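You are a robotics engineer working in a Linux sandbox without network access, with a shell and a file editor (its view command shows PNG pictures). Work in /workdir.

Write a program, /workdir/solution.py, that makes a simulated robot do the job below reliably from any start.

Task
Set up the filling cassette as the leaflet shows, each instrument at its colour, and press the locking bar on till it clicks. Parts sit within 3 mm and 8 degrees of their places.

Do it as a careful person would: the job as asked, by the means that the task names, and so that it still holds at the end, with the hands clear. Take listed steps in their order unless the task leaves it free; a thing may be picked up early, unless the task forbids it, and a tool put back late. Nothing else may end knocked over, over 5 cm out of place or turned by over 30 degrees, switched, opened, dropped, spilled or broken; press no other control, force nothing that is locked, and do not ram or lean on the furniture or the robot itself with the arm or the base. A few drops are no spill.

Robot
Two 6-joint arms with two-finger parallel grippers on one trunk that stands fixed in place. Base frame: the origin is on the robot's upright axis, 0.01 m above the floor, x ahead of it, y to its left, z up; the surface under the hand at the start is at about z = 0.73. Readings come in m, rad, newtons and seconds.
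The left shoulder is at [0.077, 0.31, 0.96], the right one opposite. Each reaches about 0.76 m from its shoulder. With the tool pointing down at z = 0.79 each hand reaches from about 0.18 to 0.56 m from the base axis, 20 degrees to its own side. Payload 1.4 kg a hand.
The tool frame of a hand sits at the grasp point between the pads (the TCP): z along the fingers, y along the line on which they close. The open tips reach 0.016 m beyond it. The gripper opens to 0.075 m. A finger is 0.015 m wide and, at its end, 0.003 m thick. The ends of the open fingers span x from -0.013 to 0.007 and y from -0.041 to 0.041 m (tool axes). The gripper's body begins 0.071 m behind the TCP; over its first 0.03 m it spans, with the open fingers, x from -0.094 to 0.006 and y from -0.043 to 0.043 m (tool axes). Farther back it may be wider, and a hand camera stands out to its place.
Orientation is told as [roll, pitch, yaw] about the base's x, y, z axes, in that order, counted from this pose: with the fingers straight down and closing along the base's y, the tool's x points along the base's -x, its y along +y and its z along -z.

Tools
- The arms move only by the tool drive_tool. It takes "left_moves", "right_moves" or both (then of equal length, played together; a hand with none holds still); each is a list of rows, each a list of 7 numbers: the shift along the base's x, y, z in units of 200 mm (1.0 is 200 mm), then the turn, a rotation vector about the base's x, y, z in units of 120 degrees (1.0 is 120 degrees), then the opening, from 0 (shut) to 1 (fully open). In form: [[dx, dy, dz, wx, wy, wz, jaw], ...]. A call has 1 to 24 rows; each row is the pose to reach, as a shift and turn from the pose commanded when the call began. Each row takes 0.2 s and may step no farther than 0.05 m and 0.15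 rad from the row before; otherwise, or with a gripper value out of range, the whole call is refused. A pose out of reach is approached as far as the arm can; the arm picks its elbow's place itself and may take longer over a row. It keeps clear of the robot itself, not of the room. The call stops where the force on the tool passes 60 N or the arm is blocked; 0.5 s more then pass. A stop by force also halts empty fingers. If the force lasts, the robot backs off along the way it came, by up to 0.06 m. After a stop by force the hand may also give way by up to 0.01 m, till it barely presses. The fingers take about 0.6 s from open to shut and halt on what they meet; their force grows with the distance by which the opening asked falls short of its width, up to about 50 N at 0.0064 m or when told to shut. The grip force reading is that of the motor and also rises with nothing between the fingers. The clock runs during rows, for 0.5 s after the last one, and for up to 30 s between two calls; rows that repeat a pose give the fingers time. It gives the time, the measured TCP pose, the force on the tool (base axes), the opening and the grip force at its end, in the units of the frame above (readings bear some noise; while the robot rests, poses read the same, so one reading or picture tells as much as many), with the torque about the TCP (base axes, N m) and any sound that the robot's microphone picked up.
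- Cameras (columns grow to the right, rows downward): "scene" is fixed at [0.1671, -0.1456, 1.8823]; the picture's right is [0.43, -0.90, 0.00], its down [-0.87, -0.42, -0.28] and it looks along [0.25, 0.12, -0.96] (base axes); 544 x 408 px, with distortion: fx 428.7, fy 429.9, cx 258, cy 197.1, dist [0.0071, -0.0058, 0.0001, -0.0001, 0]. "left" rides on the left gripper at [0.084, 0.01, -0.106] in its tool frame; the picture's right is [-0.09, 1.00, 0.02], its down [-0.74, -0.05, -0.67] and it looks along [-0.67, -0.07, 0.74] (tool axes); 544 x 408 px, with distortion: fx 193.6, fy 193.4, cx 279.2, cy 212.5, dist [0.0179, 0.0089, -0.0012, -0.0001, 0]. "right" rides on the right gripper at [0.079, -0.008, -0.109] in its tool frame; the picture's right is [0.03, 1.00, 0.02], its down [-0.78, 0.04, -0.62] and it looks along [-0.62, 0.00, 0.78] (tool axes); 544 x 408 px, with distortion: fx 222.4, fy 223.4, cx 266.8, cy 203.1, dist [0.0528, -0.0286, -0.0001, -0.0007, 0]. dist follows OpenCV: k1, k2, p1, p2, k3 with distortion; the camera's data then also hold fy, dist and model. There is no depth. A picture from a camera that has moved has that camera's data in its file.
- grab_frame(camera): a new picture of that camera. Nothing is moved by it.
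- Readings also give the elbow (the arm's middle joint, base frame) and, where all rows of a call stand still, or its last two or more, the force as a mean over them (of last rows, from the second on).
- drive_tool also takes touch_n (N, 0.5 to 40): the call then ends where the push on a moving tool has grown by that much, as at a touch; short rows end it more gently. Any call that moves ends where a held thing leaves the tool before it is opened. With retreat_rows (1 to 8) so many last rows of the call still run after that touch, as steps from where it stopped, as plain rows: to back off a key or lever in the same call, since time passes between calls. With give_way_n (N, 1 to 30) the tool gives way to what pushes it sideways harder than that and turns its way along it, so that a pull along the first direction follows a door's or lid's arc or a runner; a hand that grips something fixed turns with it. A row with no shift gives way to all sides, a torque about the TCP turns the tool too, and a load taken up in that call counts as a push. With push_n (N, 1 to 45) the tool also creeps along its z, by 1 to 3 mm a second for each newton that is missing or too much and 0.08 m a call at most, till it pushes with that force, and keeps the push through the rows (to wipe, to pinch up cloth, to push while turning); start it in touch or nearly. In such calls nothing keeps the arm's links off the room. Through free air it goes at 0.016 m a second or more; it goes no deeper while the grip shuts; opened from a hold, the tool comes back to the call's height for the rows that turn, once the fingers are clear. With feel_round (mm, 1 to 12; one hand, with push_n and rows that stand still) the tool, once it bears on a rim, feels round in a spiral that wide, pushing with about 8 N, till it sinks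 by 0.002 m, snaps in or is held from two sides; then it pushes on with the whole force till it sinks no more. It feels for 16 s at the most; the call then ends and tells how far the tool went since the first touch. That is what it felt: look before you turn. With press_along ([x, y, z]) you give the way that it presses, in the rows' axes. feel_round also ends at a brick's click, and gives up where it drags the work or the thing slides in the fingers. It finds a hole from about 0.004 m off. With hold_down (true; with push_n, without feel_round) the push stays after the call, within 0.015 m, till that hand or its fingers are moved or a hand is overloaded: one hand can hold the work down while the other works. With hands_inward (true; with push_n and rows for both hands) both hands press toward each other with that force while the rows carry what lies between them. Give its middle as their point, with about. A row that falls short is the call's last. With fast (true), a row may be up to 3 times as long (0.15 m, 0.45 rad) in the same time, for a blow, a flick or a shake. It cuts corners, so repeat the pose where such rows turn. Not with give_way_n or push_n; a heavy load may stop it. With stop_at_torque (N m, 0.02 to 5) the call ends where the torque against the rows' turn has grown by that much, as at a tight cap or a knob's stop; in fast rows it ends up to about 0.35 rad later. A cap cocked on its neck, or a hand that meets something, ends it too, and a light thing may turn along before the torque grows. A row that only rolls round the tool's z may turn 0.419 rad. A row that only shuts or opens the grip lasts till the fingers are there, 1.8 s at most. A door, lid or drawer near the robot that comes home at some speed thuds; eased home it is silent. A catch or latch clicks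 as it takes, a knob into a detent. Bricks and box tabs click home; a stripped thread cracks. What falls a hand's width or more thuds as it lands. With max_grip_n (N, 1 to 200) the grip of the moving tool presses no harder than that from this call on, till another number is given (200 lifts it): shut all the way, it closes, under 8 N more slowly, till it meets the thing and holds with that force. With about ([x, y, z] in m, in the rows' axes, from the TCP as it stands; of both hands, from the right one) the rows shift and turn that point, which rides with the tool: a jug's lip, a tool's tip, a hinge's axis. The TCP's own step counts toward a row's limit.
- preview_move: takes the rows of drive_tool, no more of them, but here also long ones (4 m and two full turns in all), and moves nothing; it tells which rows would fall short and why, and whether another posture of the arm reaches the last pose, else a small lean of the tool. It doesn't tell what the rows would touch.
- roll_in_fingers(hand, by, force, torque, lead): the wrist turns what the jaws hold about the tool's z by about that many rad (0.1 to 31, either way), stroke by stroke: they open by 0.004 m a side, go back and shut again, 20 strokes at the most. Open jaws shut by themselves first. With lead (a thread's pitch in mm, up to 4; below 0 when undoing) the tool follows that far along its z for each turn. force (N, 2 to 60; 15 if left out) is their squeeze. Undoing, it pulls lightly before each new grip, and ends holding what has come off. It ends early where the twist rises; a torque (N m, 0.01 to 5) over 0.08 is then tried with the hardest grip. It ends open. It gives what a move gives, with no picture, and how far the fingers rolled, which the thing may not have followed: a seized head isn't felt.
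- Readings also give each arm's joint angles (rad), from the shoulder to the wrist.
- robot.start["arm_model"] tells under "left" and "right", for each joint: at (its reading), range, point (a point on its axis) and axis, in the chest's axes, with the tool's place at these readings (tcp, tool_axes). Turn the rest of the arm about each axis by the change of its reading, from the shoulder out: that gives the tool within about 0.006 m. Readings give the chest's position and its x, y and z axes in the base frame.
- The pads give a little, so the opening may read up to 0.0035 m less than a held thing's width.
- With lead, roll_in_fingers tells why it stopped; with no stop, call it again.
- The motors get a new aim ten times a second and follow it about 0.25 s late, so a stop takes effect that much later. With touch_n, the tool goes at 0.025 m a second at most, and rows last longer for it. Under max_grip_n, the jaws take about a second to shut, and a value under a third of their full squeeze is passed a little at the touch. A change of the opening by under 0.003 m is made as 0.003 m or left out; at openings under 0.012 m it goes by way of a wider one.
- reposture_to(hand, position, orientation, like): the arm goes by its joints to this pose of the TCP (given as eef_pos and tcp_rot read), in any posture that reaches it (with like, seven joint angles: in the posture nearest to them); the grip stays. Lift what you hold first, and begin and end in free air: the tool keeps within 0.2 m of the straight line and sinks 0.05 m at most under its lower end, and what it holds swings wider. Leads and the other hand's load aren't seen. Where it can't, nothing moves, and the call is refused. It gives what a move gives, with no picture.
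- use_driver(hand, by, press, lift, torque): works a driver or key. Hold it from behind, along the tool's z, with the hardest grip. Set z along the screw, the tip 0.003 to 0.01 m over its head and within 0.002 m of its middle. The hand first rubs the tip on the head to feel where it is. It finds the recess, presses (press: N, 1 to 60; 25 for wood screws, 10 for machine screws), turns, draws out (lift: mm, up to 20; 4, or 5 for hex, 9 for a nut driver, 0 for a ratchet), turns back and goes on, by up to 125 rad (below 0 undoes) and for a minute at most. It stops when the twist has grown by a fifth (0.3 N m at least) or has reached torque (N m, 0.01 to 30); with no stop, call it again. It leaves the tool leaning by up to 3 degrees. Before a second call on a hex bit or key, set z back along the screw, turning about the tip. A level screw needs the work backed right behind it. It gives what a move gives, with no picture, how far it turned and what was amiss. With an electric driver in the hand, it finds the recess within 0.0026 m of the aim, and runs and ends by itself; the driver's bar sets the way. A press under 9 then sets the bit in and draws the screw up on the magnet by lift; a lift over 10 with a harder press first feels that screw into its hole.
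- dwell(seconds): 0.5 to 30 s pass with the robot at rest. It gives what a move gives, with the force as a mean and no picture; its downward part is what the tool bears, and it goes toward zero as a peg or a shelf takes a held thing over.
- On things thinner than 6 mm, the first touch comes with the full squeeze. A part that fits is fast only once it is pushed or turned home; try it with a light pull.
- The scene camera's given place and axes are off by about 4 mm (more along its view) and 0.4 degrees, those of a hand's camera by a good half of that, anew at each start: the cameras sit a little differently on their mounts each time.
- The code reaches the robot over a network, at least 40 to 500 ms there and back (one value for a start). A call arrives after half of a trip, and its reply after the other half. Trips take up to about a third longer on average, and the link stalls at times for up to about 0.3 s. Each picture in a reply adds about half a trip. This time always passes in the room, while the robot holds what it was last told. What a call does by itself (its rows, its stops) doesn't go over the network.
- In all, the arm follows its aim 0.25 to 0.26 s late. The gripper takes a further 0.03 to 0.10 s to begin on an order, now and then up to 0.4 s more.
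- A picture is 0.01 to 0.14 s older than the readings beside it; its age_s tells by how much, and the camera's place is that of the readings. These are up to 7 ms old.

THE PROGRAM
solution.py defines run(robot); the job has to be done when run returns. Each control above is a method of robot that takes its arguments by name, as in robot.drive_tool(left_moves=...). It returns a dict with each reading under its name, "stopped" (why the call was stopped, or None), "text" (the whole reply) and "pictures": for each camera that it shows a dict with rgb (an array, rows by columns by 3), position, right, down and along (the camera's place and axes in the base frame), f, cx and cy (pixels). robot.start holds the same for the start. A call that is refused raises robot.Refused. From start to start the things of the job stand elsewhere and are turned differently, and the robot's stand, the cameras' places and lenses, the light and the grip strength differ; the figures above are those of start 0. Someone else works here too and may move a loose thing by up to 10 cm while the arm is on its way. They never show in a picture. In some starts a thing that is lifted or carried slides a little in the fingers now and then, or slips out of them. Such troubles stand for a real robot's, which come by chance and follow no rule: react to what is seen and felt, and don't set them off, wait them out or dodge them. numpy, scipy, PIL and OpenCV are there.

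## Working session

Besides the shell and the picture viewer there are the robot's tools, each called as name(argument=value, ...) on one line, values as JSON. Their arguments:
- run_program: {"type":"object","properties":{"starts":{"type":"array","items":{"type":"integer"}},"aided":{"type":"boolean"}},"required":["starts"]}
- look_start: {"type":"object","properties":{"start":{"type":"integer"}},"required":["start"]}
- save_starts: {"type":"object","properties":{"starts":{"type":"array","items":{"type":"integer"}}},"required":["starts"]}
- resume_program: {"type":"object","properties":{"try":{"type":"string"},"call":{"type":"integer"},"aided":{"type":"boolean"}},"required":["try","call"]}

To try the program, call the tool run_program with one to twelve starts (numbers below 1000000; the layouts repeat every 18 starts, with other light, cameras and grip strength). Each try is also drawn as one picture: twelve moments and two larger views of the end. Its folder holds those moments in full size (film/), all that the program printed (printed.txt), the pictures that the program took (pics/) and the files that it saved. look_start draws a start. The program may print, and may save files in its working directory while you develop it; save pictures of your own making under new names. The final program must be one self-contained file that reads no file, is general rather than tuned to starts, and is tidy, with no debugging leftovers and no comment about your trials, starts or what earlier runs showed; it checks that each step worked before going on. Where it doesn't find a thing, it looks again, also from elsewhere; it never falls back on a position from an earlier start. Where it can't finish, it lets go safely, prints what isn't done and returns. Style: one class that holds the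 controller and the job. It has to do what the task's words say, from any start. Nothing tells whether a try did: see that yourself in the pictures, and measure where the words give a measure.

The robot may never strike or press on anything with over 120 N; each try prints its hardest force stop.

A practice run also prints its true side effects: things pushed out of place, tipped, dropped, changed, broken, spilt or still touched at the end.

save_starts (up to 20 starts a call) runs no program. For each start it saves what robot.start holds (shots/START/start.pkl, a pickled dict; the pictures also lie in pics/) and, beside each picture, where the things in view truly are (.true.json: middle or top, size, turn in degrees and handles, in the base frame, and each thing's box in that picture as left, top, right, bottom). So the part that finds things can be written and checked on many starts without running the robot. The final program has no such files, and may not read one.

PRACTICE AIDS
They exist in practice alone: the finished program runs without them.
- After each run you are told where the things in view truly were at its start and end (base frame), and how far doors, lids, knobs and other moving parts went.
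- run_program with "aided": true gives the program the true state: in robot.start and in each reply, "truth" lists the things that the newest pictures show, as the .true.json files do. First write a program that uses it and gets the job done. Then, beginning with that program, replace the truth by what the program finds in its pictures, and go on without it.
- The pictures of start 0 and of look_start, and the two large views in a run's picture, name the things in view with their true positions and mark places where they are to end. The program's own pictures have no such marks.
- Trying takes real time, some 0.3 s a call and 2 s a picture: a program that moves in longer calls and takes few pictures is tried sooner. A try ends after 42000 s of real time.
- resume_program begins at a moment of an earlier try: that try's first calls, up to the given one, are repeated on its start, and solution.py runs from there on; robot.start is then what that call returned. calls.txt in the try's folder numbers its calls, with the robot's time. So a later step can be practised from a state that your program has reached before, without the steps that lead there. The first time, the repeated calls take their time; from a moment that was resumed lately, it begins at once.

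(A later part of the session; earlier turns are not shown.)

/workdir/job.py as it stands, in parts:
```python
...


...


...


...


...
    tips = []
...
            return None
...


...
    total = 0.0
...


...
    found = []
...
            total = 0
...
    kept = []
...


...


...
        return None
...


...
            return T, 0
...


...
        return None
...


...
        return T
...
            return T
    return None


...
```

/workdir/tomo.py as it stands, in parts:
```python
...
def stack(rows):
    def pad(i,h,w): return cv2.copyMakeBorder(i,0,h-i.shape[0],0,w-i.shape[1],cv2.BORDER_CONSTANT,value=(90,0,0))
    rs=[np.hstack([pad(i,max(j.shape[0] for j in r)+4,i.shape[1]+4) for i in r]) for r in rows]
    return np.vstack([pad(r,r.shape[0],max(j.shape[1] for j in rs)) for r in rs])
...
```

View /workdir/v/a.png

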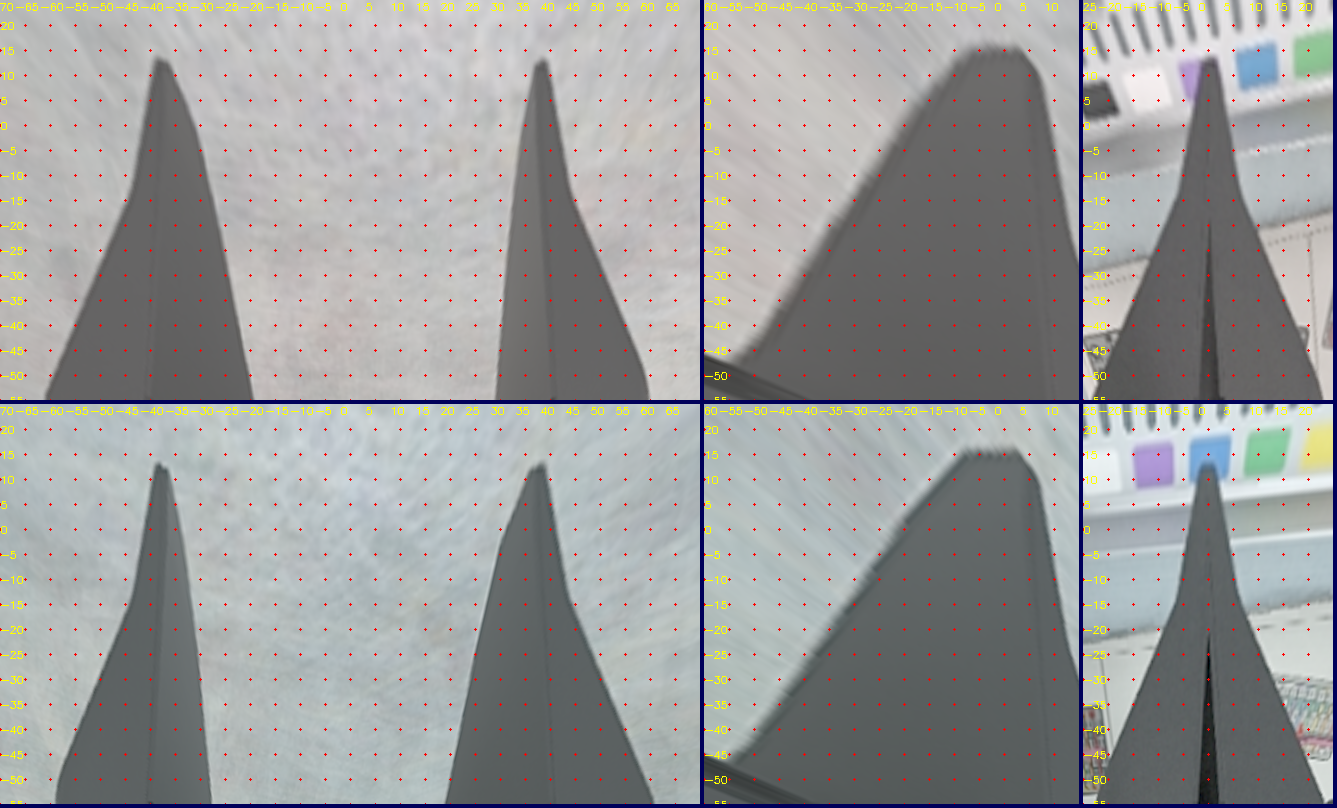

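```bash
cd /workdir; mkdir -p src
cat > src/1_geo.py <<'E'
"""Sets up the dental filling cassette: rails, instruments, small fittings, locking bar.

The slotted floor of the cassette serves as a measuring target for the hand cameras. It first
calibrates both arms, and then guides every held part into its seat. Lengths are in metres;
tables of shapes are in millimetres at nominal size, and the common scale is measured.
"""
from types import SimpleNamespace as Record

import cv2
import numpy as np
from numpy.linalg import inv, norm
from scipy.optimize import least_squares
from scipy.spatial.transform import Rotation

MM = 0.001
UP = np.array([0.0, 0.0, 1.0])
HANDS = ("right", "left")
SIDE = {"left": 1.0, "right": -1.0}


# ---------------------------------------------------------------- poses

def rot(vector):
    return cv2.Rodrigues(np.array(vector, float))[0]


def rotvec(R):
    return Rotation.from_matrix(R).as_rotvec()


def pose(position=(0, 0, 0), R=np.eye(3)):
    T = np.eye(4)
    T[:3, :3], T[:3, 3] = R, position
    return T


def twist(v):
    return pose(v[:3], rot(v[3:]))


def untwist(T):
    return np.r_[T[:3, 3], rotvec(T[:3, :3])]


def turn(axis, degrees):
    return pose(R=rot(np.eye(3)["xyz".index(axis)] * np.radians(degrees)))


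def raised(T, height):
    return pose(UP * height) @ T


def apply(T, points):
    return np.asarray(points) @ T[:3, :3].T + T[:3, 3]


def difference(A, B):
    """Shift and turn, in base axes, that lead from pose B to pose A."""
    return np.r_[A[:3, 3] - B[:3, 3], rotvec(A[:3, :3] @ B[:3, :3].T)]


def nudged(T, v):
    return pose(T[:3, 3] + v[:3], rot(v[3:]) @ T[:3, :3])


def wrap(angle):
    return (angle + np.pi) % (2 * np.pi) - np.pi


DOWN = turn("y", 180)

# ---------------------------------------------------------------- arms

UPPER_ARM, FOREARM, FOREARM_BEND = 0.264, np.hypot(0.06, 0.245), np.arctan2(0.06, 0.245)
LINKS = np.array([[0, 0, 0], [0.02, 0, 0], [0, 0, UPPER_ARM], [-0.06, 0, 0.245], [0, 0, 0.074], [0, 0, 0]])
AXES = np.eye(3)[[2, 1, 1, 1, 0, 2]]
WRIST_TO_TCP = np.array([0.044, 0, 0.1663])
JAW = 0.075
FINGER_TIP = np.array([5.5, 39.5, 16.3]) * MM


def shoulder(hand):
    return np.array([0.06, 0.3 * SIDE[hand], 0.96])


def chain(hand, q):
    """The tool's pose, and a point on and the direction of each joint's axis."""
    R, p, points, axes = np.eye(3), shoulder(hand), [], []
    for link, axis, angle in zip(LINKS, AXES, q):
        p = p + R @ link
        R = R @ rot(axis * angle)
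        points.append(p)
        axes.append(R @ axis)
    return pose(p + R @ WRIST_TO_TCP, R), np.array(points), np.array(axes)


def joints(hand, T):
    """Joint angles for tool poses (..., 4, 4), and the least margin to a limit in rad."""
    R = T[..., :3, :3]
    wrist = T[..., :3, 3] - R @ WRIST_TO_TCP - shoulder(hand)
    q1 = np.arctan2(wrist[..., 1], wrist[..., 0])
    c, s = np.cos(q1)[..., None], np.sin(q1)[..., None]
    ahead, across = c * R[..., 0, :] + s * R[..., 1, :], c * R[..., 1, :] - s * R[..., 0, :]
    q5, q6 = -np.arcsin(np.clip(across[..., 2], -1, 1)), np.arctan2(across[..., 0], across[..., 1])
    pitch = np.arctan2(ahead[..., 2], R[..., 2, 2]) % (2 * np.pi)
    out = np.hypot(wrist[..., 0], wrist[..., 1]) - LINKS[1, 0] - LINKS[4, 2] * np.sin(pitch)
    rise = wrist[..., 2] - LINKS[4, 2] * np.cos(pitch)
    cosine = (out ** 2 + rise ** 2 - UPPER_ARM ** 2 - FOREARM ** 2) / (2 * UPPER_ARM * FOREARM)
    bend = np.arccos(np.clip(cosine, -1, 1))
    q2 = np.arctan2(out, rise) - np.arctan2(FOREARM * np.sin(bend), UPPER_ARM + FOREARM * np.cos(bend))
    q3 = bend + FOREARM_BEND
    q4 = pitch - q2 - q3
    margin = np.min([bend - 0.2 - 5 * np.maximum(cosine - 1, 0), 3.05 - q3, 1.53 - abs(q4), 1.5 - abs(q5),
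                     2.05 - abs(q6)], axis=0)
    return np.stack([q1, q2, q3, q4, q5, q6], -1), margin


def gravity_torque(hand, q):
    tool, points, axes = chain(hand, q)
    centres = np.array([points[1], (points[1] + points[2]) / 2, (points[2] + points[3]) / 2, points[4],
                        points[4] + 0.03 * tool[:3, 2], apply(tool, [-0.035, 0, -0.1])])
    weights = -9.8 * np.outer([0, 1.4, 1.0, 0.45, 0.4, 0.7], UP)
    return np.array([np.cross(centres[j:] - points[j], weights[j:]).sum(0) @ axes[j] for j in range(6)])


def path(hand, A, B, step):
    """Poses from A to B: the wrist goes straight, and the tool turns the way its joints allow."""
    qa, qb = joints(hand, A)[0], joints(hand, B)[0]
    swing = (qb[0] - qb[5]) - (qa[0] - qa[5])
    quaternion = Rotation.from_matrix(B[:3, :3] @ A[:3, :3].T).as_quat()
    swing += wrap(2 * np.arctan2(quaternion[2], quaternion[3]) - swing)
    lean = rotvec(rot(-UP * swing) @ B[:3, :3] @ A[:3, :3].T)
    start, end = apply(A, -WRIST_TO_TCP), apply(B, -WRIST_TO_TCP)
    angle = np.hypot(swing, norm(lean))
    count = int(max((norm(end - start) + 0.12 * abs(swing) + 0.18 * norm(lean)) / step, angle / 0.13)) + 1
    poses = []
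    for t in np.arange(1, count + 1) / count:
        T = pose(start + t * (end - start), rot(UP * swing * t) @ rot(lean * t) @ A[:3, :3]) @ pose(WRIST_TO_TCP)
        T[2, 3] = A[2, 3] + t * (B[2, 3] - A[2, 3])
        poses.append(T)
    return poses


def gripper_hulls(gap):
    """Convex pieces of the fingers and of the gripper's body, in the tool frame."""
    sections = [(16.3, -8, 3.3), (0, -21, 5.5), (-13, -31, 7), (-45, -55, 22), (-56, -92, 25), (-70, -92, 25)]
    rings = [[(x, y, z) for x in (back, 6.5) for y in (0, thick)] for z, back, thick in sections]
    pieces = [np.array(a + b) * MM + [0, gap / 2, 0] for a, b in zip(rings, rings[1:])]
    return pieces + [p * [1, -1, 1] for p in pieces] + [box((-94, 7), (-50, 50), (-130, -56)) * MM]


# ---------------------------------------------------------------- shapes

def box(xs, ys, zs):
    return np.array([(x, y, z) for x in xs for y in ys for z in zs], float)


def circle(radius, z, x=0.0, y=0.0, count=32):
    a = np.arange(count) * 2 * np.pi / count
    return np.c_[x + radius * np.cos(a), y + radius * np.sin(a), np.full(count, float(z))]


COLOURS = ("red", "orange", "yellow", "green", "blue", "purple", "white", "black")
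HUES = {"red": (0, 12), "orange": (27, 11), "yellow": (52, 11), "green": (130, 20), "blue": (215, 16),
        "purple": (270, 18)}
LANES = -115.0 + 26 * np.arange(8)
PATCHES = np.array([[(x, y, 0) for y in (-79, 79)] for x in LANES[:6]])
SLOTS = np.array([(x, y, 0) for x in range(-135, 136, 10) for y in range(-60, 61, 20)], float)
FLOOR_HEIGHT = 6.0
E
cat > src/2a_vis.py <<'E'

# ---------------------------------------------------------------- pictures

def project(view, points):
    """Pixels of points given in the base frame."""
    X = apply(inv(view.camera), points)
    x, y = np.moveaxis(X[..., :2] / np.maximum(X[..., 2:], 1e-3), -1, 0)
    k1, k2, p1, p2, k3 = view.dist
    r = np.minimum(x * x + y * y, 3.5)
    gain = 1 + r * (k1 + r * (k2 + r * k3))
    return np.stack([view.K[0, 0] * (x * gain + 2 * p1 * x * y + p2 * (r + 2 * x * x)) + view.K[0, 2],
                     view.K[1, 1] * (y * gain + p1 * (r + 2 * y * y) + 2 * p2 * x * y) + view.K[1, 2]], -1)


def sample(image, pixels):
    """Interpolated values at pixels (..., 2); zero outside of the picture."""
    grid = np.clip(pixels, -50, 5000).astype(np.float32).reshape(-1, pixels.shape[-2], 2)
    return cv2.remap(image, grid, None, cv2.INTER_LINEAR).reshape(pixels.shape[:-1] + image.shape[2:])


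def blur(image, sigma):
    return cv2.GaussianBlur(image, (0, 0), sigma)


def plane_grid(xs, ys, z=0.0):
    x, y = np.meshgrid(xs, ys)
    return np.stack([x, y, np.full_like(x, z, dtype=float)], -1)


def cover(view, hulls, margin):
    """Mask of the pixels that convex bodies hide."""
    mask = np.zeros(view.rgb.shape[:2], np.uint8)
    for hull in hulls:
        if apply(inv(view.camera), hull)[:, 2].min() > 0.005:
            outline = cv2.convexHull(np.round(np.clip(project(view, hull), -3000, 3000) * 8).astype(np.int32))
            cv2.fillConvexPoly(mask, outline, 1, shift=3)
    disc = cv2.getStructuringElement(cv2.MORPH_ELLIPSE, (2 * margin + 1, 2 * margin + 1))
    return cv2.dilate(mask, disc).astype(np.float32)


def hue_likeness(rgb, hue, width, least=0.2):
    """From 0 to 1: how well each pixel has this hue (degrees) at more than the least saturation."""
    a, b = rgb[..., 0] - 0.5 * (rgb[..., 1] + rgb[..., 2]), 0.866 * (rgb[..., 1] - rgb[..., 2])
    saturation = np.hypot(a, b) / (rgb.max(-1) + 12)
    off = wrap(np.arctan2(b, a) - np.radians(hue)) / np.radians(width)
    return (np.clip((saturation - least) / 0.2, 0, 1) * np.exp(-0.25 * off ** 4)).astype(np.float32)


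def peak_offset(before, at, after):
    return 0.5 * (before - after) / np.minimum(before + after - 2 * at, -1e-9)


def finger_tips(views):
    """Where the camera, as it is said to sit, sees the middle between the open finger tips."""
    view = views[0]
    image = np.percentile([v.rgb.max(-1) for v in views], 70, axis=0).astype(np.float32)
    tips = []
    for side in (-1, 1):
        grid = plane_grid(side * FINGER_TIP[1] + np.arange(-14, 14, 0.1) * MM, np.arange(36, -4, -0.1) * MM,
                          FINGER_TIP[0])[..., [2, 0, 1]]
        patch = sample(image, project(view, apply(view.tool, grid)))
        dark, bright = np.percentile(patch[-60:], 10), np.median(patch[:150])
        labels = cv2.connectedComponents((patch < (dark + bright) / 2).astype(np.uint8))[1]
        if bright < dark + 25 or not labels[-1].any():
            return None
        rows, columns = np.nonzero(labels == np.bincount(labels[-1][labels[-1] > 0]).argmax())
        tips.append(grid[rows.min(), int(round(columns[rows < rows.min() + 12].mean()))])
    eye = (inv(view.tool) @ view.camera)[:3, 3]
    middle = eye + ((tips[0] + tips[1]) / 2 - eye) * 2 * FINGER_TIP[1] / (tips[1][1] - tips[0][1])
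    return middle if abs(tips[0][2] - tips[1][2]) < 2 * MM else None


# ---------------------------------------------------------------- finding the cassette

def patch_maps(view):
    if view.patches is None:
        view.patches = [hue_likeness(blur(view.rgb, 0.8), *HUES[name]) for name in COLOURS[:6]]
    return view.patches


def patch_score(view, T, unit, free):
    """About the number of colour patches that show where this pose of the cassette puts them."""
    probes = np.array([(x, y, 0) for x in (-6.5, 6.5, -13, 13) for y in (-3, 3)])
    signs = np.repeat([0.25, -0.25], 4)
    total = 0.0
    for likeness, centres in zip(patch_maps(view), PATCHES):
        pixels = project(view, apply(T, (centres[:, None] + probes) * unit))
        total += np.maximum((sample(likeness, pixels) * sample(free, pixels)) @ signs, 0).sum()
    return total


def cassette_candidates(view, height, unit):
    """Poses on the table at which the rows of colour patches may lie, best first."""
    cell = 0.004
    grid = plane_grid(np.arange(0.15, 0.85, cell), np.arange(-0.6, 0.6, cell), height)
    pixels = project(view, grid)
    maps = [sample(m * view.free, pixels) for m in patch_maps(view)]
    maps = [np.clip(blur(m, 2) - 2.5 * blur(m, 6), 0, 0.2) for m in maps]
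    found = []
    for yaw in range(0, 360, 5):
        for stretch in (0.88, 1.0, 1.12):
            total = 0
            for image, centres in zip(maps, PATCHES):
                for x, y, _ in apply(turn("z", yaw), centres) * unit * stretch / cell:
                    total = total + np.roll(image, (-round(y), -round(x)), (0, 1))
            found.append((total.max(), yaw, grid.reshape(-1, 3)[total.argmax()]))
    kept = []
    for _, yaw, place in sorted(found, key=lambda f: -f[0]):
        T = pose(place) @ turn("z", yaw)
        if all(norm(difference(T, other) * [1, 1, 1, 0, 0, 0.1]) > 0.03 for other in kept):
            kept.append(T)
    return kept[:3]


def align_patches(view, T, unit):
    """Random search for the pose near T that lays the patches on their colours."""
    rng = np.random.default_rng(0)
    spread = np.array([0.01] * 3 + [0.04] * 3)
    points = apply(inv(view.camera) @ T, PATCHES.reshape(-1, 3) * unit)
    tries = rng.normal(size=(6000, 6)) * spread
    for sigma in (6, 5, 4, 3, 3, 3, 3):
        moved = points @ Rotation.from_rotvec(-tries[:, 3:]).as_matrix() + tries[:, None, :3]
        pixels = project(view, apply(view.camera, moved))
        score = sum(sample(blur(m, sigma) - blur(m, 3 * sigma), pixels[:, 2 * i:2 * i + 2]).sum(1)
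                    for i, m in enumerate(patch_maps(view)))
        best = tries[np.argsort(0.02 * ((tries / spread) ** 2).sum(1) - score)[:60]]
        jitter = rng.multivariate_normal(np.zeros(6), np.cov(best.T) / 2, 3000)
        tries = np.vstack([best, best[rng.integers(60, size=3000)] + jitter])
    return view.camera @ twist(tries[0]) @ inv(view.camera) @ T


def match_slots(view, T, unit, free):
    """The floor's slots that are found near their expected places, and their pixels."""
    pixels = project(view, apply(T, plane_grid(np.arange(-300, 300), np.arange(-160, 160)) * unit / 2))
    floor = np.log(sample(view.rgb.mean(-1), pixels) + 10)
    usable = cv2.erode(sample(free, pixels), np.ones((33, 13))) > 0.99
    x, y = np.meshgrid(np.arange(-9, 10) / 2, np.arange(-19, 20) / 2)
    template = np.clip((np.hypot(x, np.maximum(abs(y) - 5, 0)) - 1.9) / 1.5, -0.5, 0.5).astype(np.float32)
    match = cv2.matchTemplate(floor, template, cv2.TM_CCOEFF_NORMED)
    slots, seen = [], []
    for slot in SLOTS:
        u, v = int(2 * slot[0] + 300), int(2 * slot[1] + 160)
        w = match[v - 35:v - 2, u - 19:u + 2]
        a, b = np.unravel_index(w.argmax(), w.shape)
        if usable[v, u] and w[a, b] > 0.75 and 0 < a < 32 and 0 < b < 20:
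            shift = [b - 10 + peak_offset(*w[a, b - 1:b + 2]), a - 16 + peak_offset(*w[a - 1:a + 2, b]), 0]
            slots.append(slot)
            seen.append(slot + np.array(shift) / 2)
    if len(slots) < 12:
        return None
    slots, seen = np.array(slots), np.array(seen)
    shifts = seen - slots
    agree = norm(shifts[:, None] - shifts, axis=-1) < 4
    keep = agree[agree.sum(1).argmax()]
    return slots[keep] * unit, project(view, apply(T, seen[keep] * unit))


def lock_slots(view, T, unit, free, scales):
    """Refines the cassette's pose on its slots; gives it with the number of slots that fit."""
    for scale in scales:
        found = match_slots(view, T, unit, free)
        if found is None:
            return T, 0
        slots, pixels = found
        fit = least_squares(lambda v: np.r_[(project(view, apply(T @ twist(v), slots)) - pixels).ravel(), 10 * v],
                            np.zeros(6), loss="cauchy", f_scale=scale, x_scale=0.01, max_nfev=15)
        T = T @ twist(fit.x)
    return T, int((norm(fit.fun[:-6].reshape(-1, 2), axis=1) < 0.5).sum())


def fit_cassette(view, guess, unit, free):
    """The cassette's pose near a guess, or None. The patches tell which slot is which."""
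    T, count = lock_slots(view, guess, unit, free, (1.5, 0.6))
    if count < 12:
        return None
    options = [T @ pose([x * unit, y * unit, 0]) for x in (0, -10, 10, -20, 20) for y in (0, -20, 20)]
    scores = [patch_score(view, option, unit, free) for option in options]
    best = np.argmax([s - 30 * norm(difference(o, guess)[:3]) for s, o in zip(scores, options)])
    T, count = lock_slots(view, options[best], unit, free, (0.25,))
    return T if count >= 14 and scores[best] > 0.9 and T[2, 2] > 0.98 else None


def search_cassette(view, guess, unit, free):
    """The cassette's pose near the guess or, failing that, anywhere on the table; or None."""
    T = fit_cassette(view, align_patches(view, guess, unit), unit, free)
    if T is not None and patch_score(view, T, unit, free) > 2.5:
        return T
    for candidate in cassette_candidates(view, guess[2, 3], unit):
        T = fit_cassette(view, align_patches(view, candidate, unit), unit, free)
        if T is not None and patch_score(view, T, unit, free) > 2.5:
            return T
    return None
E
cat > src/3a_job.py <<'E'


# ---------------------------------------------------------------- the job

class CassetteJob:
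    def __init__(self, robot):
        self.robot = robot
        self.reply = robot.start
        self.unit = MM
        self.cassette = pose([0.45, -0.05, 0.745]) @ turn("z", -90)
        self.parts = []
        self.balance = {}
        self.arms = {}
        for hand in HANDS:
            told = self.read(hand)
            mount = inv(told) @ self.camera_pose(robot.start["pictures"][hand])
            self.arms[hand] = Record(command=told, jaw=1.0, told_mount=mount, mount=mount, offsets=np.zeros(6),
                                     sag=np.zeros(6), drift=np.zeros(6), held=None)

    # ------------------------------------------------------------ moving

    def read(self, hand):
        R = Rotation.from_euler("xyz", self.reply[hand + "_tcp_rot"]).as_matrix()
        return pose(self.reply[hand + "_eef_pos"], R) @ DOWN

    def gap(self, hand):
        return self.reply[hand + "_finger_gap"]

    def modelled(self, hand, told):
        """The true pose of the tool for a pose as the motors tell it."""
        arm, q = self.arms[hand], joints(hand, told)[0]
        bent = chain(hand, q + arm.offsets + arm.sag * gravity_torque(hand, q))[0]
        return nudged(told, difference(bent, chain(hand, q)[0]) + arm.drift)

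    def as_told(self, hand, true):
        told = true
        for _ in range(3):
            told = nudged(told, difference(true, self.modelled(hand, told)))
        return told

    def tool(self, hand):
        return self.modelled(hand, self.read(hand))

    def drive(self, hand, poses, **options):
        """Plays commanded poses; False if the robot stopped on the way."""
        arm = self.arms[hand]
        for first in range(0, len(poses), 24):
            batch = poses[first:first + 24]
            steps = [difference(T, arm.command) / ([0.2] * 3 + [np.radians(120)] * 3) for T in batch]
            rows = [[*map(float, step), float(arm.jaw)] for step in steps]
            self.reply = self.robot.drive_tool(**{hand + "_moves": rows}, **options)
            if self.reply["stopped"]:
                arm.command = self.read(hand)
                return False
            arm.command = batch[-1]
        return True

    def move(self, hand, *targets, step=0.035):
        """Takes the tool through true poses."""
        poses = [self.arms[hand].command]
        for target in targets:
            poses += path(hand, poses[-1], self.as_told(hand, target), step)
        return self.drive(hand, poses[1:] + poses[-1:])

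    def set_jaw(self, hand, gap, **options):
        arm = self.arms[hand]
        arm.jaw = np.clip(gap / JAW, 0, 1)
        self.drive(hand, [arm.command] * 2, **options)

    def travel(self, hand, target, height):
        """Up to the height at least, across, and down to the target."""
        here = self.tool(hand)
        return self.move(hand, raised(here, max(height - here[2, 3], 0)),
                         raised(target, max(height - target[2, 3], 0)), target)

    def park(self, hand):
        target = pose([0.24, 0.48 * SIDE[hand], 0.96]) @ DOWN
        if norm(difference(target, self.tool(hand))[:3]) > 0.03:
            self.travel(hand, target, self.cassette[2, 3] + 0.1)

    # ------------------------------------------------------------ looking

    @staticmethod
    def camera_pose(picture):
        u, _, v = np.linalg.svd(np.array([picture["right"], picture["down"], picture["along"]], float).T)
        return pose(picture["position"], u @ v)

    def look(self, camera):
        picture = self.robot.grab_frame(camera=camera)["pictures"][camera]
        K = np.array([[picture["f"], 0, picture["cx"]], [0, picture.get("fy", picture["f"]), picture["cy"]], [0, 0, 1]])
        rgb = picture["rgb"].astype(np.float32) * self.balance.get(camera, np.float32(1))
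        view = Record(name=camera, rgb=rgb, K=K, dist=np.array(picture.get("dist", np.zeros(5)), float),
                      camera=self.camera_pose(picture), free=np.ones(rgb.shape[:2], np.float32), patches=None)
        if camera in HANDS:
            arm = self.arms[camera]
            view.told = view.camera @ inv(arm.told_mount)
            view.tool = self.modelled(camera, view.told)
            view.camera = view.tool @ arm.mount
            view.free -= cover(view, [apply(view.tool, h) for h in gripper_hulls(self.gap(camera))], 2)
        return view

    def balance_colours(self, view, cassette):
        """Takes the cassette's steel floor for grey."""
        pixels = project(view, apply(cassette, (SLOTS + [5, 0, 0]) * self.unit))
        colours = sample(view.rgb, pixels)[sample(view.free, pixels) > 0.99]
        colours = colours[colours.max(1) < 235]
        if len(colours) > 20 and view.name not in self.balance:
            self.balance[view.name] = np.median(colours.mean(1, keepdims=True) / (colours + 1), axis=0)

    # ------------------------------------------------------------ calibrating

    def find_cassette(self, hand):
        """Looks over the table from several places till the cassette is seen."""
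        for y, z, yaw in ((0.1, 0.92, 0), (-0.03, 0.95, -20), (0.2, 0.9, -35), (0.3, 1.0, 0)):
            self.travel(hand, pose([0.4, y * SIDE[hand], z]) @ turn("z", yaw * SIDE[hand]) @ turn("y", -20) @ DOWN, 0.88)
            view = self.look(hand)
            found = search_cassette(view, self.cassette, self.unit, view.free)
            if found is not None:
                self.balance_colours(view, found)
                return view, found
        raise RuntimeError("the cassette was not found")

    def survey_poses(self, hand, centre, count):
        """Reachable poses, as different as can be, from which the camera sees the cassette."""
        poses = []
        for yaw in range(-90, 91, 15):
            for pitch in (-30, -15, 0, 10):
                for roll in (-20, 0, 20):
                    for distance in (0.2, 0.26, 0.32):
                        T = turn("z", yaw) @ turn("y", pitch) @ turn("x", roll) @ DOWN
                        poses.append(pose(centre) @ T @ pose(np.array([0.3, 0, -0.95]) * distance - [0.08, 0, -0.11]))
        poses = np.array(poses)
        q, margin = joints(hand, poses)
        good = (margin > 0.25) & (poses[:, 2, 3] > centre[2] + 0.09) & (poses[:, 0, 3] < centre[0] + 0.04)
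        poses, q = poses[good], q[good] * [2, 1, 1, 1, 1.5, 0.6]
        chosen = [int(norm(q - q.mean(0), axis=1).argmax())]
        while len(chosen) < count:
            chosen.append(int(norm(q[:, None] - q[chosen], axis=2).min(1).argmax()))
        return poses[sorted(chosen, key=lambda i: q[i, 5])]

    def calibrate(self):
        """Finds the joints' offsets and sag, the cameras' mounts, and the cassette's pose and size."""
        sights, tips = {}, {}
        for hand, other in (HANDS[::-1], HANDS):
            self.park(other)
            sights[hand] = [self.find_cassette(hand)]
            self.cassette = self.levelled(sights[hand][0][1], self.cassette[2, 3])
            for target in self.survey_poses(hand, self.cassette[:3, 3], 7):
                self.move(hand, target)
                self.drive(hand, [self.arms[hand].command])
                view = self.look(hand)
                found = search_cassette(view, sights[hand][-1][1], self.unit, view.free)
                if found is not None:
                    sights[hand].append((view, found))
            if len(sights[hand]) < 4:
                raise RuntimeError("the cassette could not be seen well enough to calibrate the arms")
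            tips[hand] = finger_tips([view for view, _ in sights[hand]])
        self.solve_calibration(sights, tips)

    @staticmethod
    def levelled(T, height):
        return pose([T[0, 3], T[1, 3], height], rot(UP * np.arctan2(T[1, 0], T[0, 0])))

    def solve_calibration(self, sights, tips):
        usual_sag = np.array([0, 0.5, 3, 7, 8, 0]) / 1000
        arm_spread = np.r_[[0.04] * 6, np.array([0.01, 1, 3, 3, 5, 0.01]) / 1000, [0.0025] * 3, [0.004] * 3]
        spread = np.r_[arm_spread, arm_spread, [0.05] * 3, 0.001, 0.001, 0.2, 0.05]
        data = {}
        for hand in HANDS:
            angles = [joints(hand, view.told)[0] for view, _ in sights[hand]]
            data[hand] = [(q, gravity_torque(hand, q), inv(found) @ view.camera)
                          for q, (view, found) in zip(angles, sights[hand])]

        def errors(x):
            v, out = x * spread, []
            for hand, own in zip(HANDS, v[:36].reshape(2, 18)):
                told_mount = self.arms[hand].told_mount
                mount = told_mount @ twist(own[12:])
                for q, torque, camera in data[hand]:
                    seen = self.cassette @ twist(v[36:42]) @ pose(camera[:3, 3] * (1 + v[42]), camera[:3, :3])
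                    model = chain(hand, q + own[:6] + (usual_sag + own[6:12]) * torque)[0]
                    error = difference(model, seen @ inv(mount)) / ([0.0006] * 3 + [0.002] * 3)
                    out.append(error / (1 + error @ error / 20) ** 0.25)
                if tips[hand] is not None:
                    out.append((apply(mount @ inv(told_mount), tips[hand]) - FINGER_TIP * [1, 0, 1])
                               / [0.0004, 0.00015, 0.0005])
            return np.concatenate(out + [x])

        v = least_squares(errors, np.zeros(len(spread)), max_nfev=30).x * spread
        for hand, own in zip(HANDS, v[:36].reshape(2, 18)):
            arm = self.arms[hand]
            arm.offsets, arm.sag, arm.mount = own[:6], usual_sag + own[6:12], arm.told_mount @ twist(own[12:])
        found = self.cassette @ twist(v[36:42])
        self.cassette = self.levelled(found, found[2, 3])
        self.unit *= 1 + v[42]
        self.table = self.cassette[2, 3] - FLOOR_HEIGHT * self.unit
E
mkdir -p dev; cat > dev/base.py <<'E'


# ======== development only
import pickle, time, os, copy
np.set_printoptions(precision=1, suppress=True, linewidth=200)
LOG = open('log.txt', 'a', buffering=1) if not os.environ.get('OFFLINE') else None
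def log(*a): print(*a, file=LOG)
class Tap:
    def __init__(s, robot): s.r = robot; s.start = robot.start; s.Refused = robot.Refused; s.n = 0; s.rec = []; s.truth = []
    def __getattr__(s, name):
        def f(**k):
            r = getattr(s.r, name)(**k); s.n += 1; s.rec.append((name, k, r))
            if name == 'grab_frame': s.truth = r.get('truth') or []
            if r.get('stopped'): log('  STOPPED', s.n, r['stopped'])
            for key in r:
                if 'sound' in key or 'hear' in key: log('  SOUND', s.n, key, r[key])
            return r
        return f
E
cat > dev/model.py <<'E'
def run(robot):
    tap = Tap(robot); j = CassetteJob(tap); t = time.time(); j.calibrate()
    log('cal', time.time() - t, tap.n, j.cassette[:3, 3] * 1e3, np.degrees(np.arctan2(j.cassette[1, 0], j.cassette[0, 0])), j.unit * 290e3, j.table)
    for h in HANDS: a = j.arms[h]; log(h, a.offsets * 1e3, a.sag * 1e3, difference(a.mount, a.told_mount) * 1e3, j.balance[h] * 100)
    V = []
    def at(h, aim, yaw, pitch, roll, d, tag):
        T = pose(aim) @ turn('z', yaw) @ turn('y', -pitch) @ turn('x', roll) @ DOWN @ pose(np.array([0.25, 0, -0.97]) * d - [0.08, 0, -0.11])
        if joints(h, T)[1] < .05 or T[2, 3] < j.table + .06: log('skip', tag, yaw, pitch, roll, joints(h, T)[1], T[2, 3]); return
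        j.travel(h, T, j.table + .11); j.drive(h, [j.arms[h].command]); v = j.look(h); v.tag = tag; v.truth = tap.truth
        v.cas = fit_cassette(v, j.cassette, j.unit, v.free); v.patches = None; V.append(v)
        log(tag, yaw, pitch, roll, None if v.cas is None else difference(j.cassette @ inv(v.cas) @ v.tool, v.tool) * 1e3)
    tr = {t['name']: np.array(t['centre']) for t in robot.start['truth']}
    C = lambda x, y: apply(j.cassette, np.array([x, y, 0]) * j.unit)
    for y in (-60, 0, 56):
        at('right', C(116, y), 0, -10, 0, .18, 'socket')
    at('right', C(116, 0), 80, 0, 0, .19, 'socket'); at('right', C(116, 0), -70, 0, 0, .19, 'socket')
    for n in ('silicone rail', 'locking bar', 'red bur stand', 'liner cup', 'pellet holder'):
        for yaw, pitch, d in ((-85, 0, .17), (0, 0, .17), (0, 25, .19), (75, 0, .17), (75, 25, .19)):
            at('right', tr[n], yaw, pitch, 0, d, n)
    j.park('right')
    for n in ('red mirror', 'white liner applicator'):
        for yaw, pitch, d in ((-85, 0, .17), (-85, 25, .19), (0, -10, .17), (0, 25, .19)):
            at('left', tr[n], yaw, pitch, 0, d, n)
    j.robot = None; j.reply = None
    pickle.dump((vars(j), V), open('model.pkl', 'wb'))
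E
cat > build.sh <<'E'
#!/bin/bash
cd /workdir
cat src/*.py > job.py
if [ -n "$1" ]; then cat job.py dev/base.py $(for t in "$@"; do echo dev/$t.py; done) > solution.py; else cp job.py solution.py; fi
python3 -m py_compile solution.py
E
chmod +x build.sh; ./build.sh model
```

```text
(no output)
```

run_program(starts=[16], aided=true)

```text
start 16: the program ran to its end; ended at 253 s after 165 calls; force stops 0; side effects: none; picture: runs/007_start16/film.png
truly, at the start (base frame, m): filling cassette middle [0.393, -0.106, 0.753], turned -88.0 degrees; silicone rail middle [0.305, -0.424, 0.751], turned 91.0 degrees; silicone rail middle [0.347, -0.399, 0.751], turned 93.0 degrees; red mirror middle [0.378, 0.154, 0.756], turned -91.0 degrees; orange explorer middle [0.382, 0.275, 0.756], turned 89.0 degrees; yellow pocket probe middle [0.377, 0.093, 0.756], turned -91.0 degrees; green excavator middle [0.382, 0.306, 0.756], turned -91.0 degrees; blue plugger middle [0.38, 0.215, 0.756], turned -91.0 degrees; purple burnisher middle [0.378, 0.123, 0.756], turned -91.0 degrees; white liner applicator middle [0.381, 0.246, 0.756], turned 89.0 degrees; black composite paddle middle [0.379, 0.184, 0.756], turned -91.0 degrees; red bur stand middle [0.441, -0.352, 0.76], turned 92.0 degrees; liner cup middle [0.458, -0.422, 0.755], turned -148.0 degrees; pellet holder middle [0.448, -0.476, 0.758], turned 180.0 degrees; locking bar middle [0.396, -0.433, 0.751], turned 94.0 degrees; grey drying tray middle [0.38, 0.199, 0.748], turned -91.0 degrees
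truly, at the end (base frame, m): filling cassette middle [0.393, -0.106, 0.753], turned -88.0 degrees; silicone rail middle [0.305, -0.424, 0.751], turned 91.0 degrees; silicone rail middle [0.347, -0.399, 0.751], turned 93.0 degrees; red mirror middle [0.378, 0.154, 0.756], turned -91.0 degrees; orange explorer middle [0.382, 0.275, 0.756], turned 89.0 degrees; yellow pocket probe middle [0.377, 0.093, 0.756], turned -91.0 degrees; green excavator middle [0.382, 0.306, 0.756], turned -91.0 degrees; blue plugger middle [0.38, 0.215, 0.756], turned -91.0 degrees; purple burnisher middle [0.378, 0.123, 0.756], turned -91.0 degrees; white liner applicator middle [0.381, 0.246, 0.756], turned 89.0 degrees; black composite paddle middle [0.379, 0.184, 0.756], turned -91.0 degrees; red bur stand middle [0.441, -0.352, 0.76], turned 92.0 degrees; liner cup middle [0.458, -0.422, 0.755], turned -148.0 degrees; pellet holder middle [0.448, -0.476, 0.758], turned 180.0 degrees; locking bar middle [0.396, -0.433, 0.751], turned 94.0 degrees; grey drying tray middle [0.38, 0.199, 0.748], turned -91.0 degrees
```

```bash
cd /workdir; cat $(ls -d runs/*_start16 | tail -1)/log.txt | tr -s ' '
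```

```text
cal 58.58190703392029 49 [391.9 -97.5 740.9] -86.4768509948583 306.380813751913 0.7346055067308629
right [ 26.6 -9.8 -3.7 -21.6 3.4 0.4] [-0. 0.8 1.4 8.1 4.5 0. ] [ 0.1 -0.2 3. 2.7 -0.9 1.2] [109. 96.5 94.2]
left [ 37.1 3.2 -11.2 53.4 17.6 41. ] [-0. 0.7 2.7 5.5 8.8 -0. ] [-1.3 -0.4 2.5 0.7 -1.1 2. ] [109.2 97.1 93.2]
socket 0 -10 0 [-0. 1. -0.1 2.6 -5.3 -0. ]
socket 0 -10 0 [ 0.4 0.8 0.1 4.1 -4.6 -1.2]
skip socket 0 -10 0 -0.35318454293766216 0.7984853147450796
socket 80 0 0 [-0.7 -0.8 0.5 -0.9 -2.9 -3.9]
socket -70 0 0 None
silicone rail -85 0 0 None
silicone rail 0 0 0 [ 0. 0.4 -0.1 7.2 -3.5 -4.2]
silicone rail 0 25 0 [ 0.8 1.2 -0.1 6.6 -6.4 -1.3]
silicone rail 75 0 0 None
silicone rail 75 25 0 None
locking bar -85 0 0 None
locking bar 0 0 0 None
locking bar 0 25 0 None
locking bar 75 0 0 None
locking bar 75 25 0 None
red bur stand -85 0 0 None
red bur stand 0 0 0 None
red bur stand 0 25 0 None
red bur stand 75 0 0 None
red bur stand 75 25 0 [-0.4 0.3 -0.4 7.5 -1.9 -3.5]
liner cup -85 0 0 None
liner cup 0 0 0 None
liner cup 0 25 0 None
liner cup 75 0 0 None
liner cup 75 25 0 None
pellet holder -85 0 0 None
pellet holder 0 0 0 None
pellet holder 0 25 0 None
pellet holder 75 0 0 None
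pellet holder 75 25 0 None
red mirror -85 0 0 None
red mirror -85 25 0 [ 1.9 -0.8 -0.5 -4.9 -1.8 -0.4]
red mirror 0 -10 0 [ 1.9 -1.3 2.3 -0.8 -8.4 0.5]
red mirror 0 25 0 [ 1.3 0. 0.8 -5.5 -4.2 -0.6]
white liner applicator -85 0 0 None
white liner applicator -85 25 0 None
white liner applicator 0 -10 0 None
white liner applicator 0 25 0 None
```

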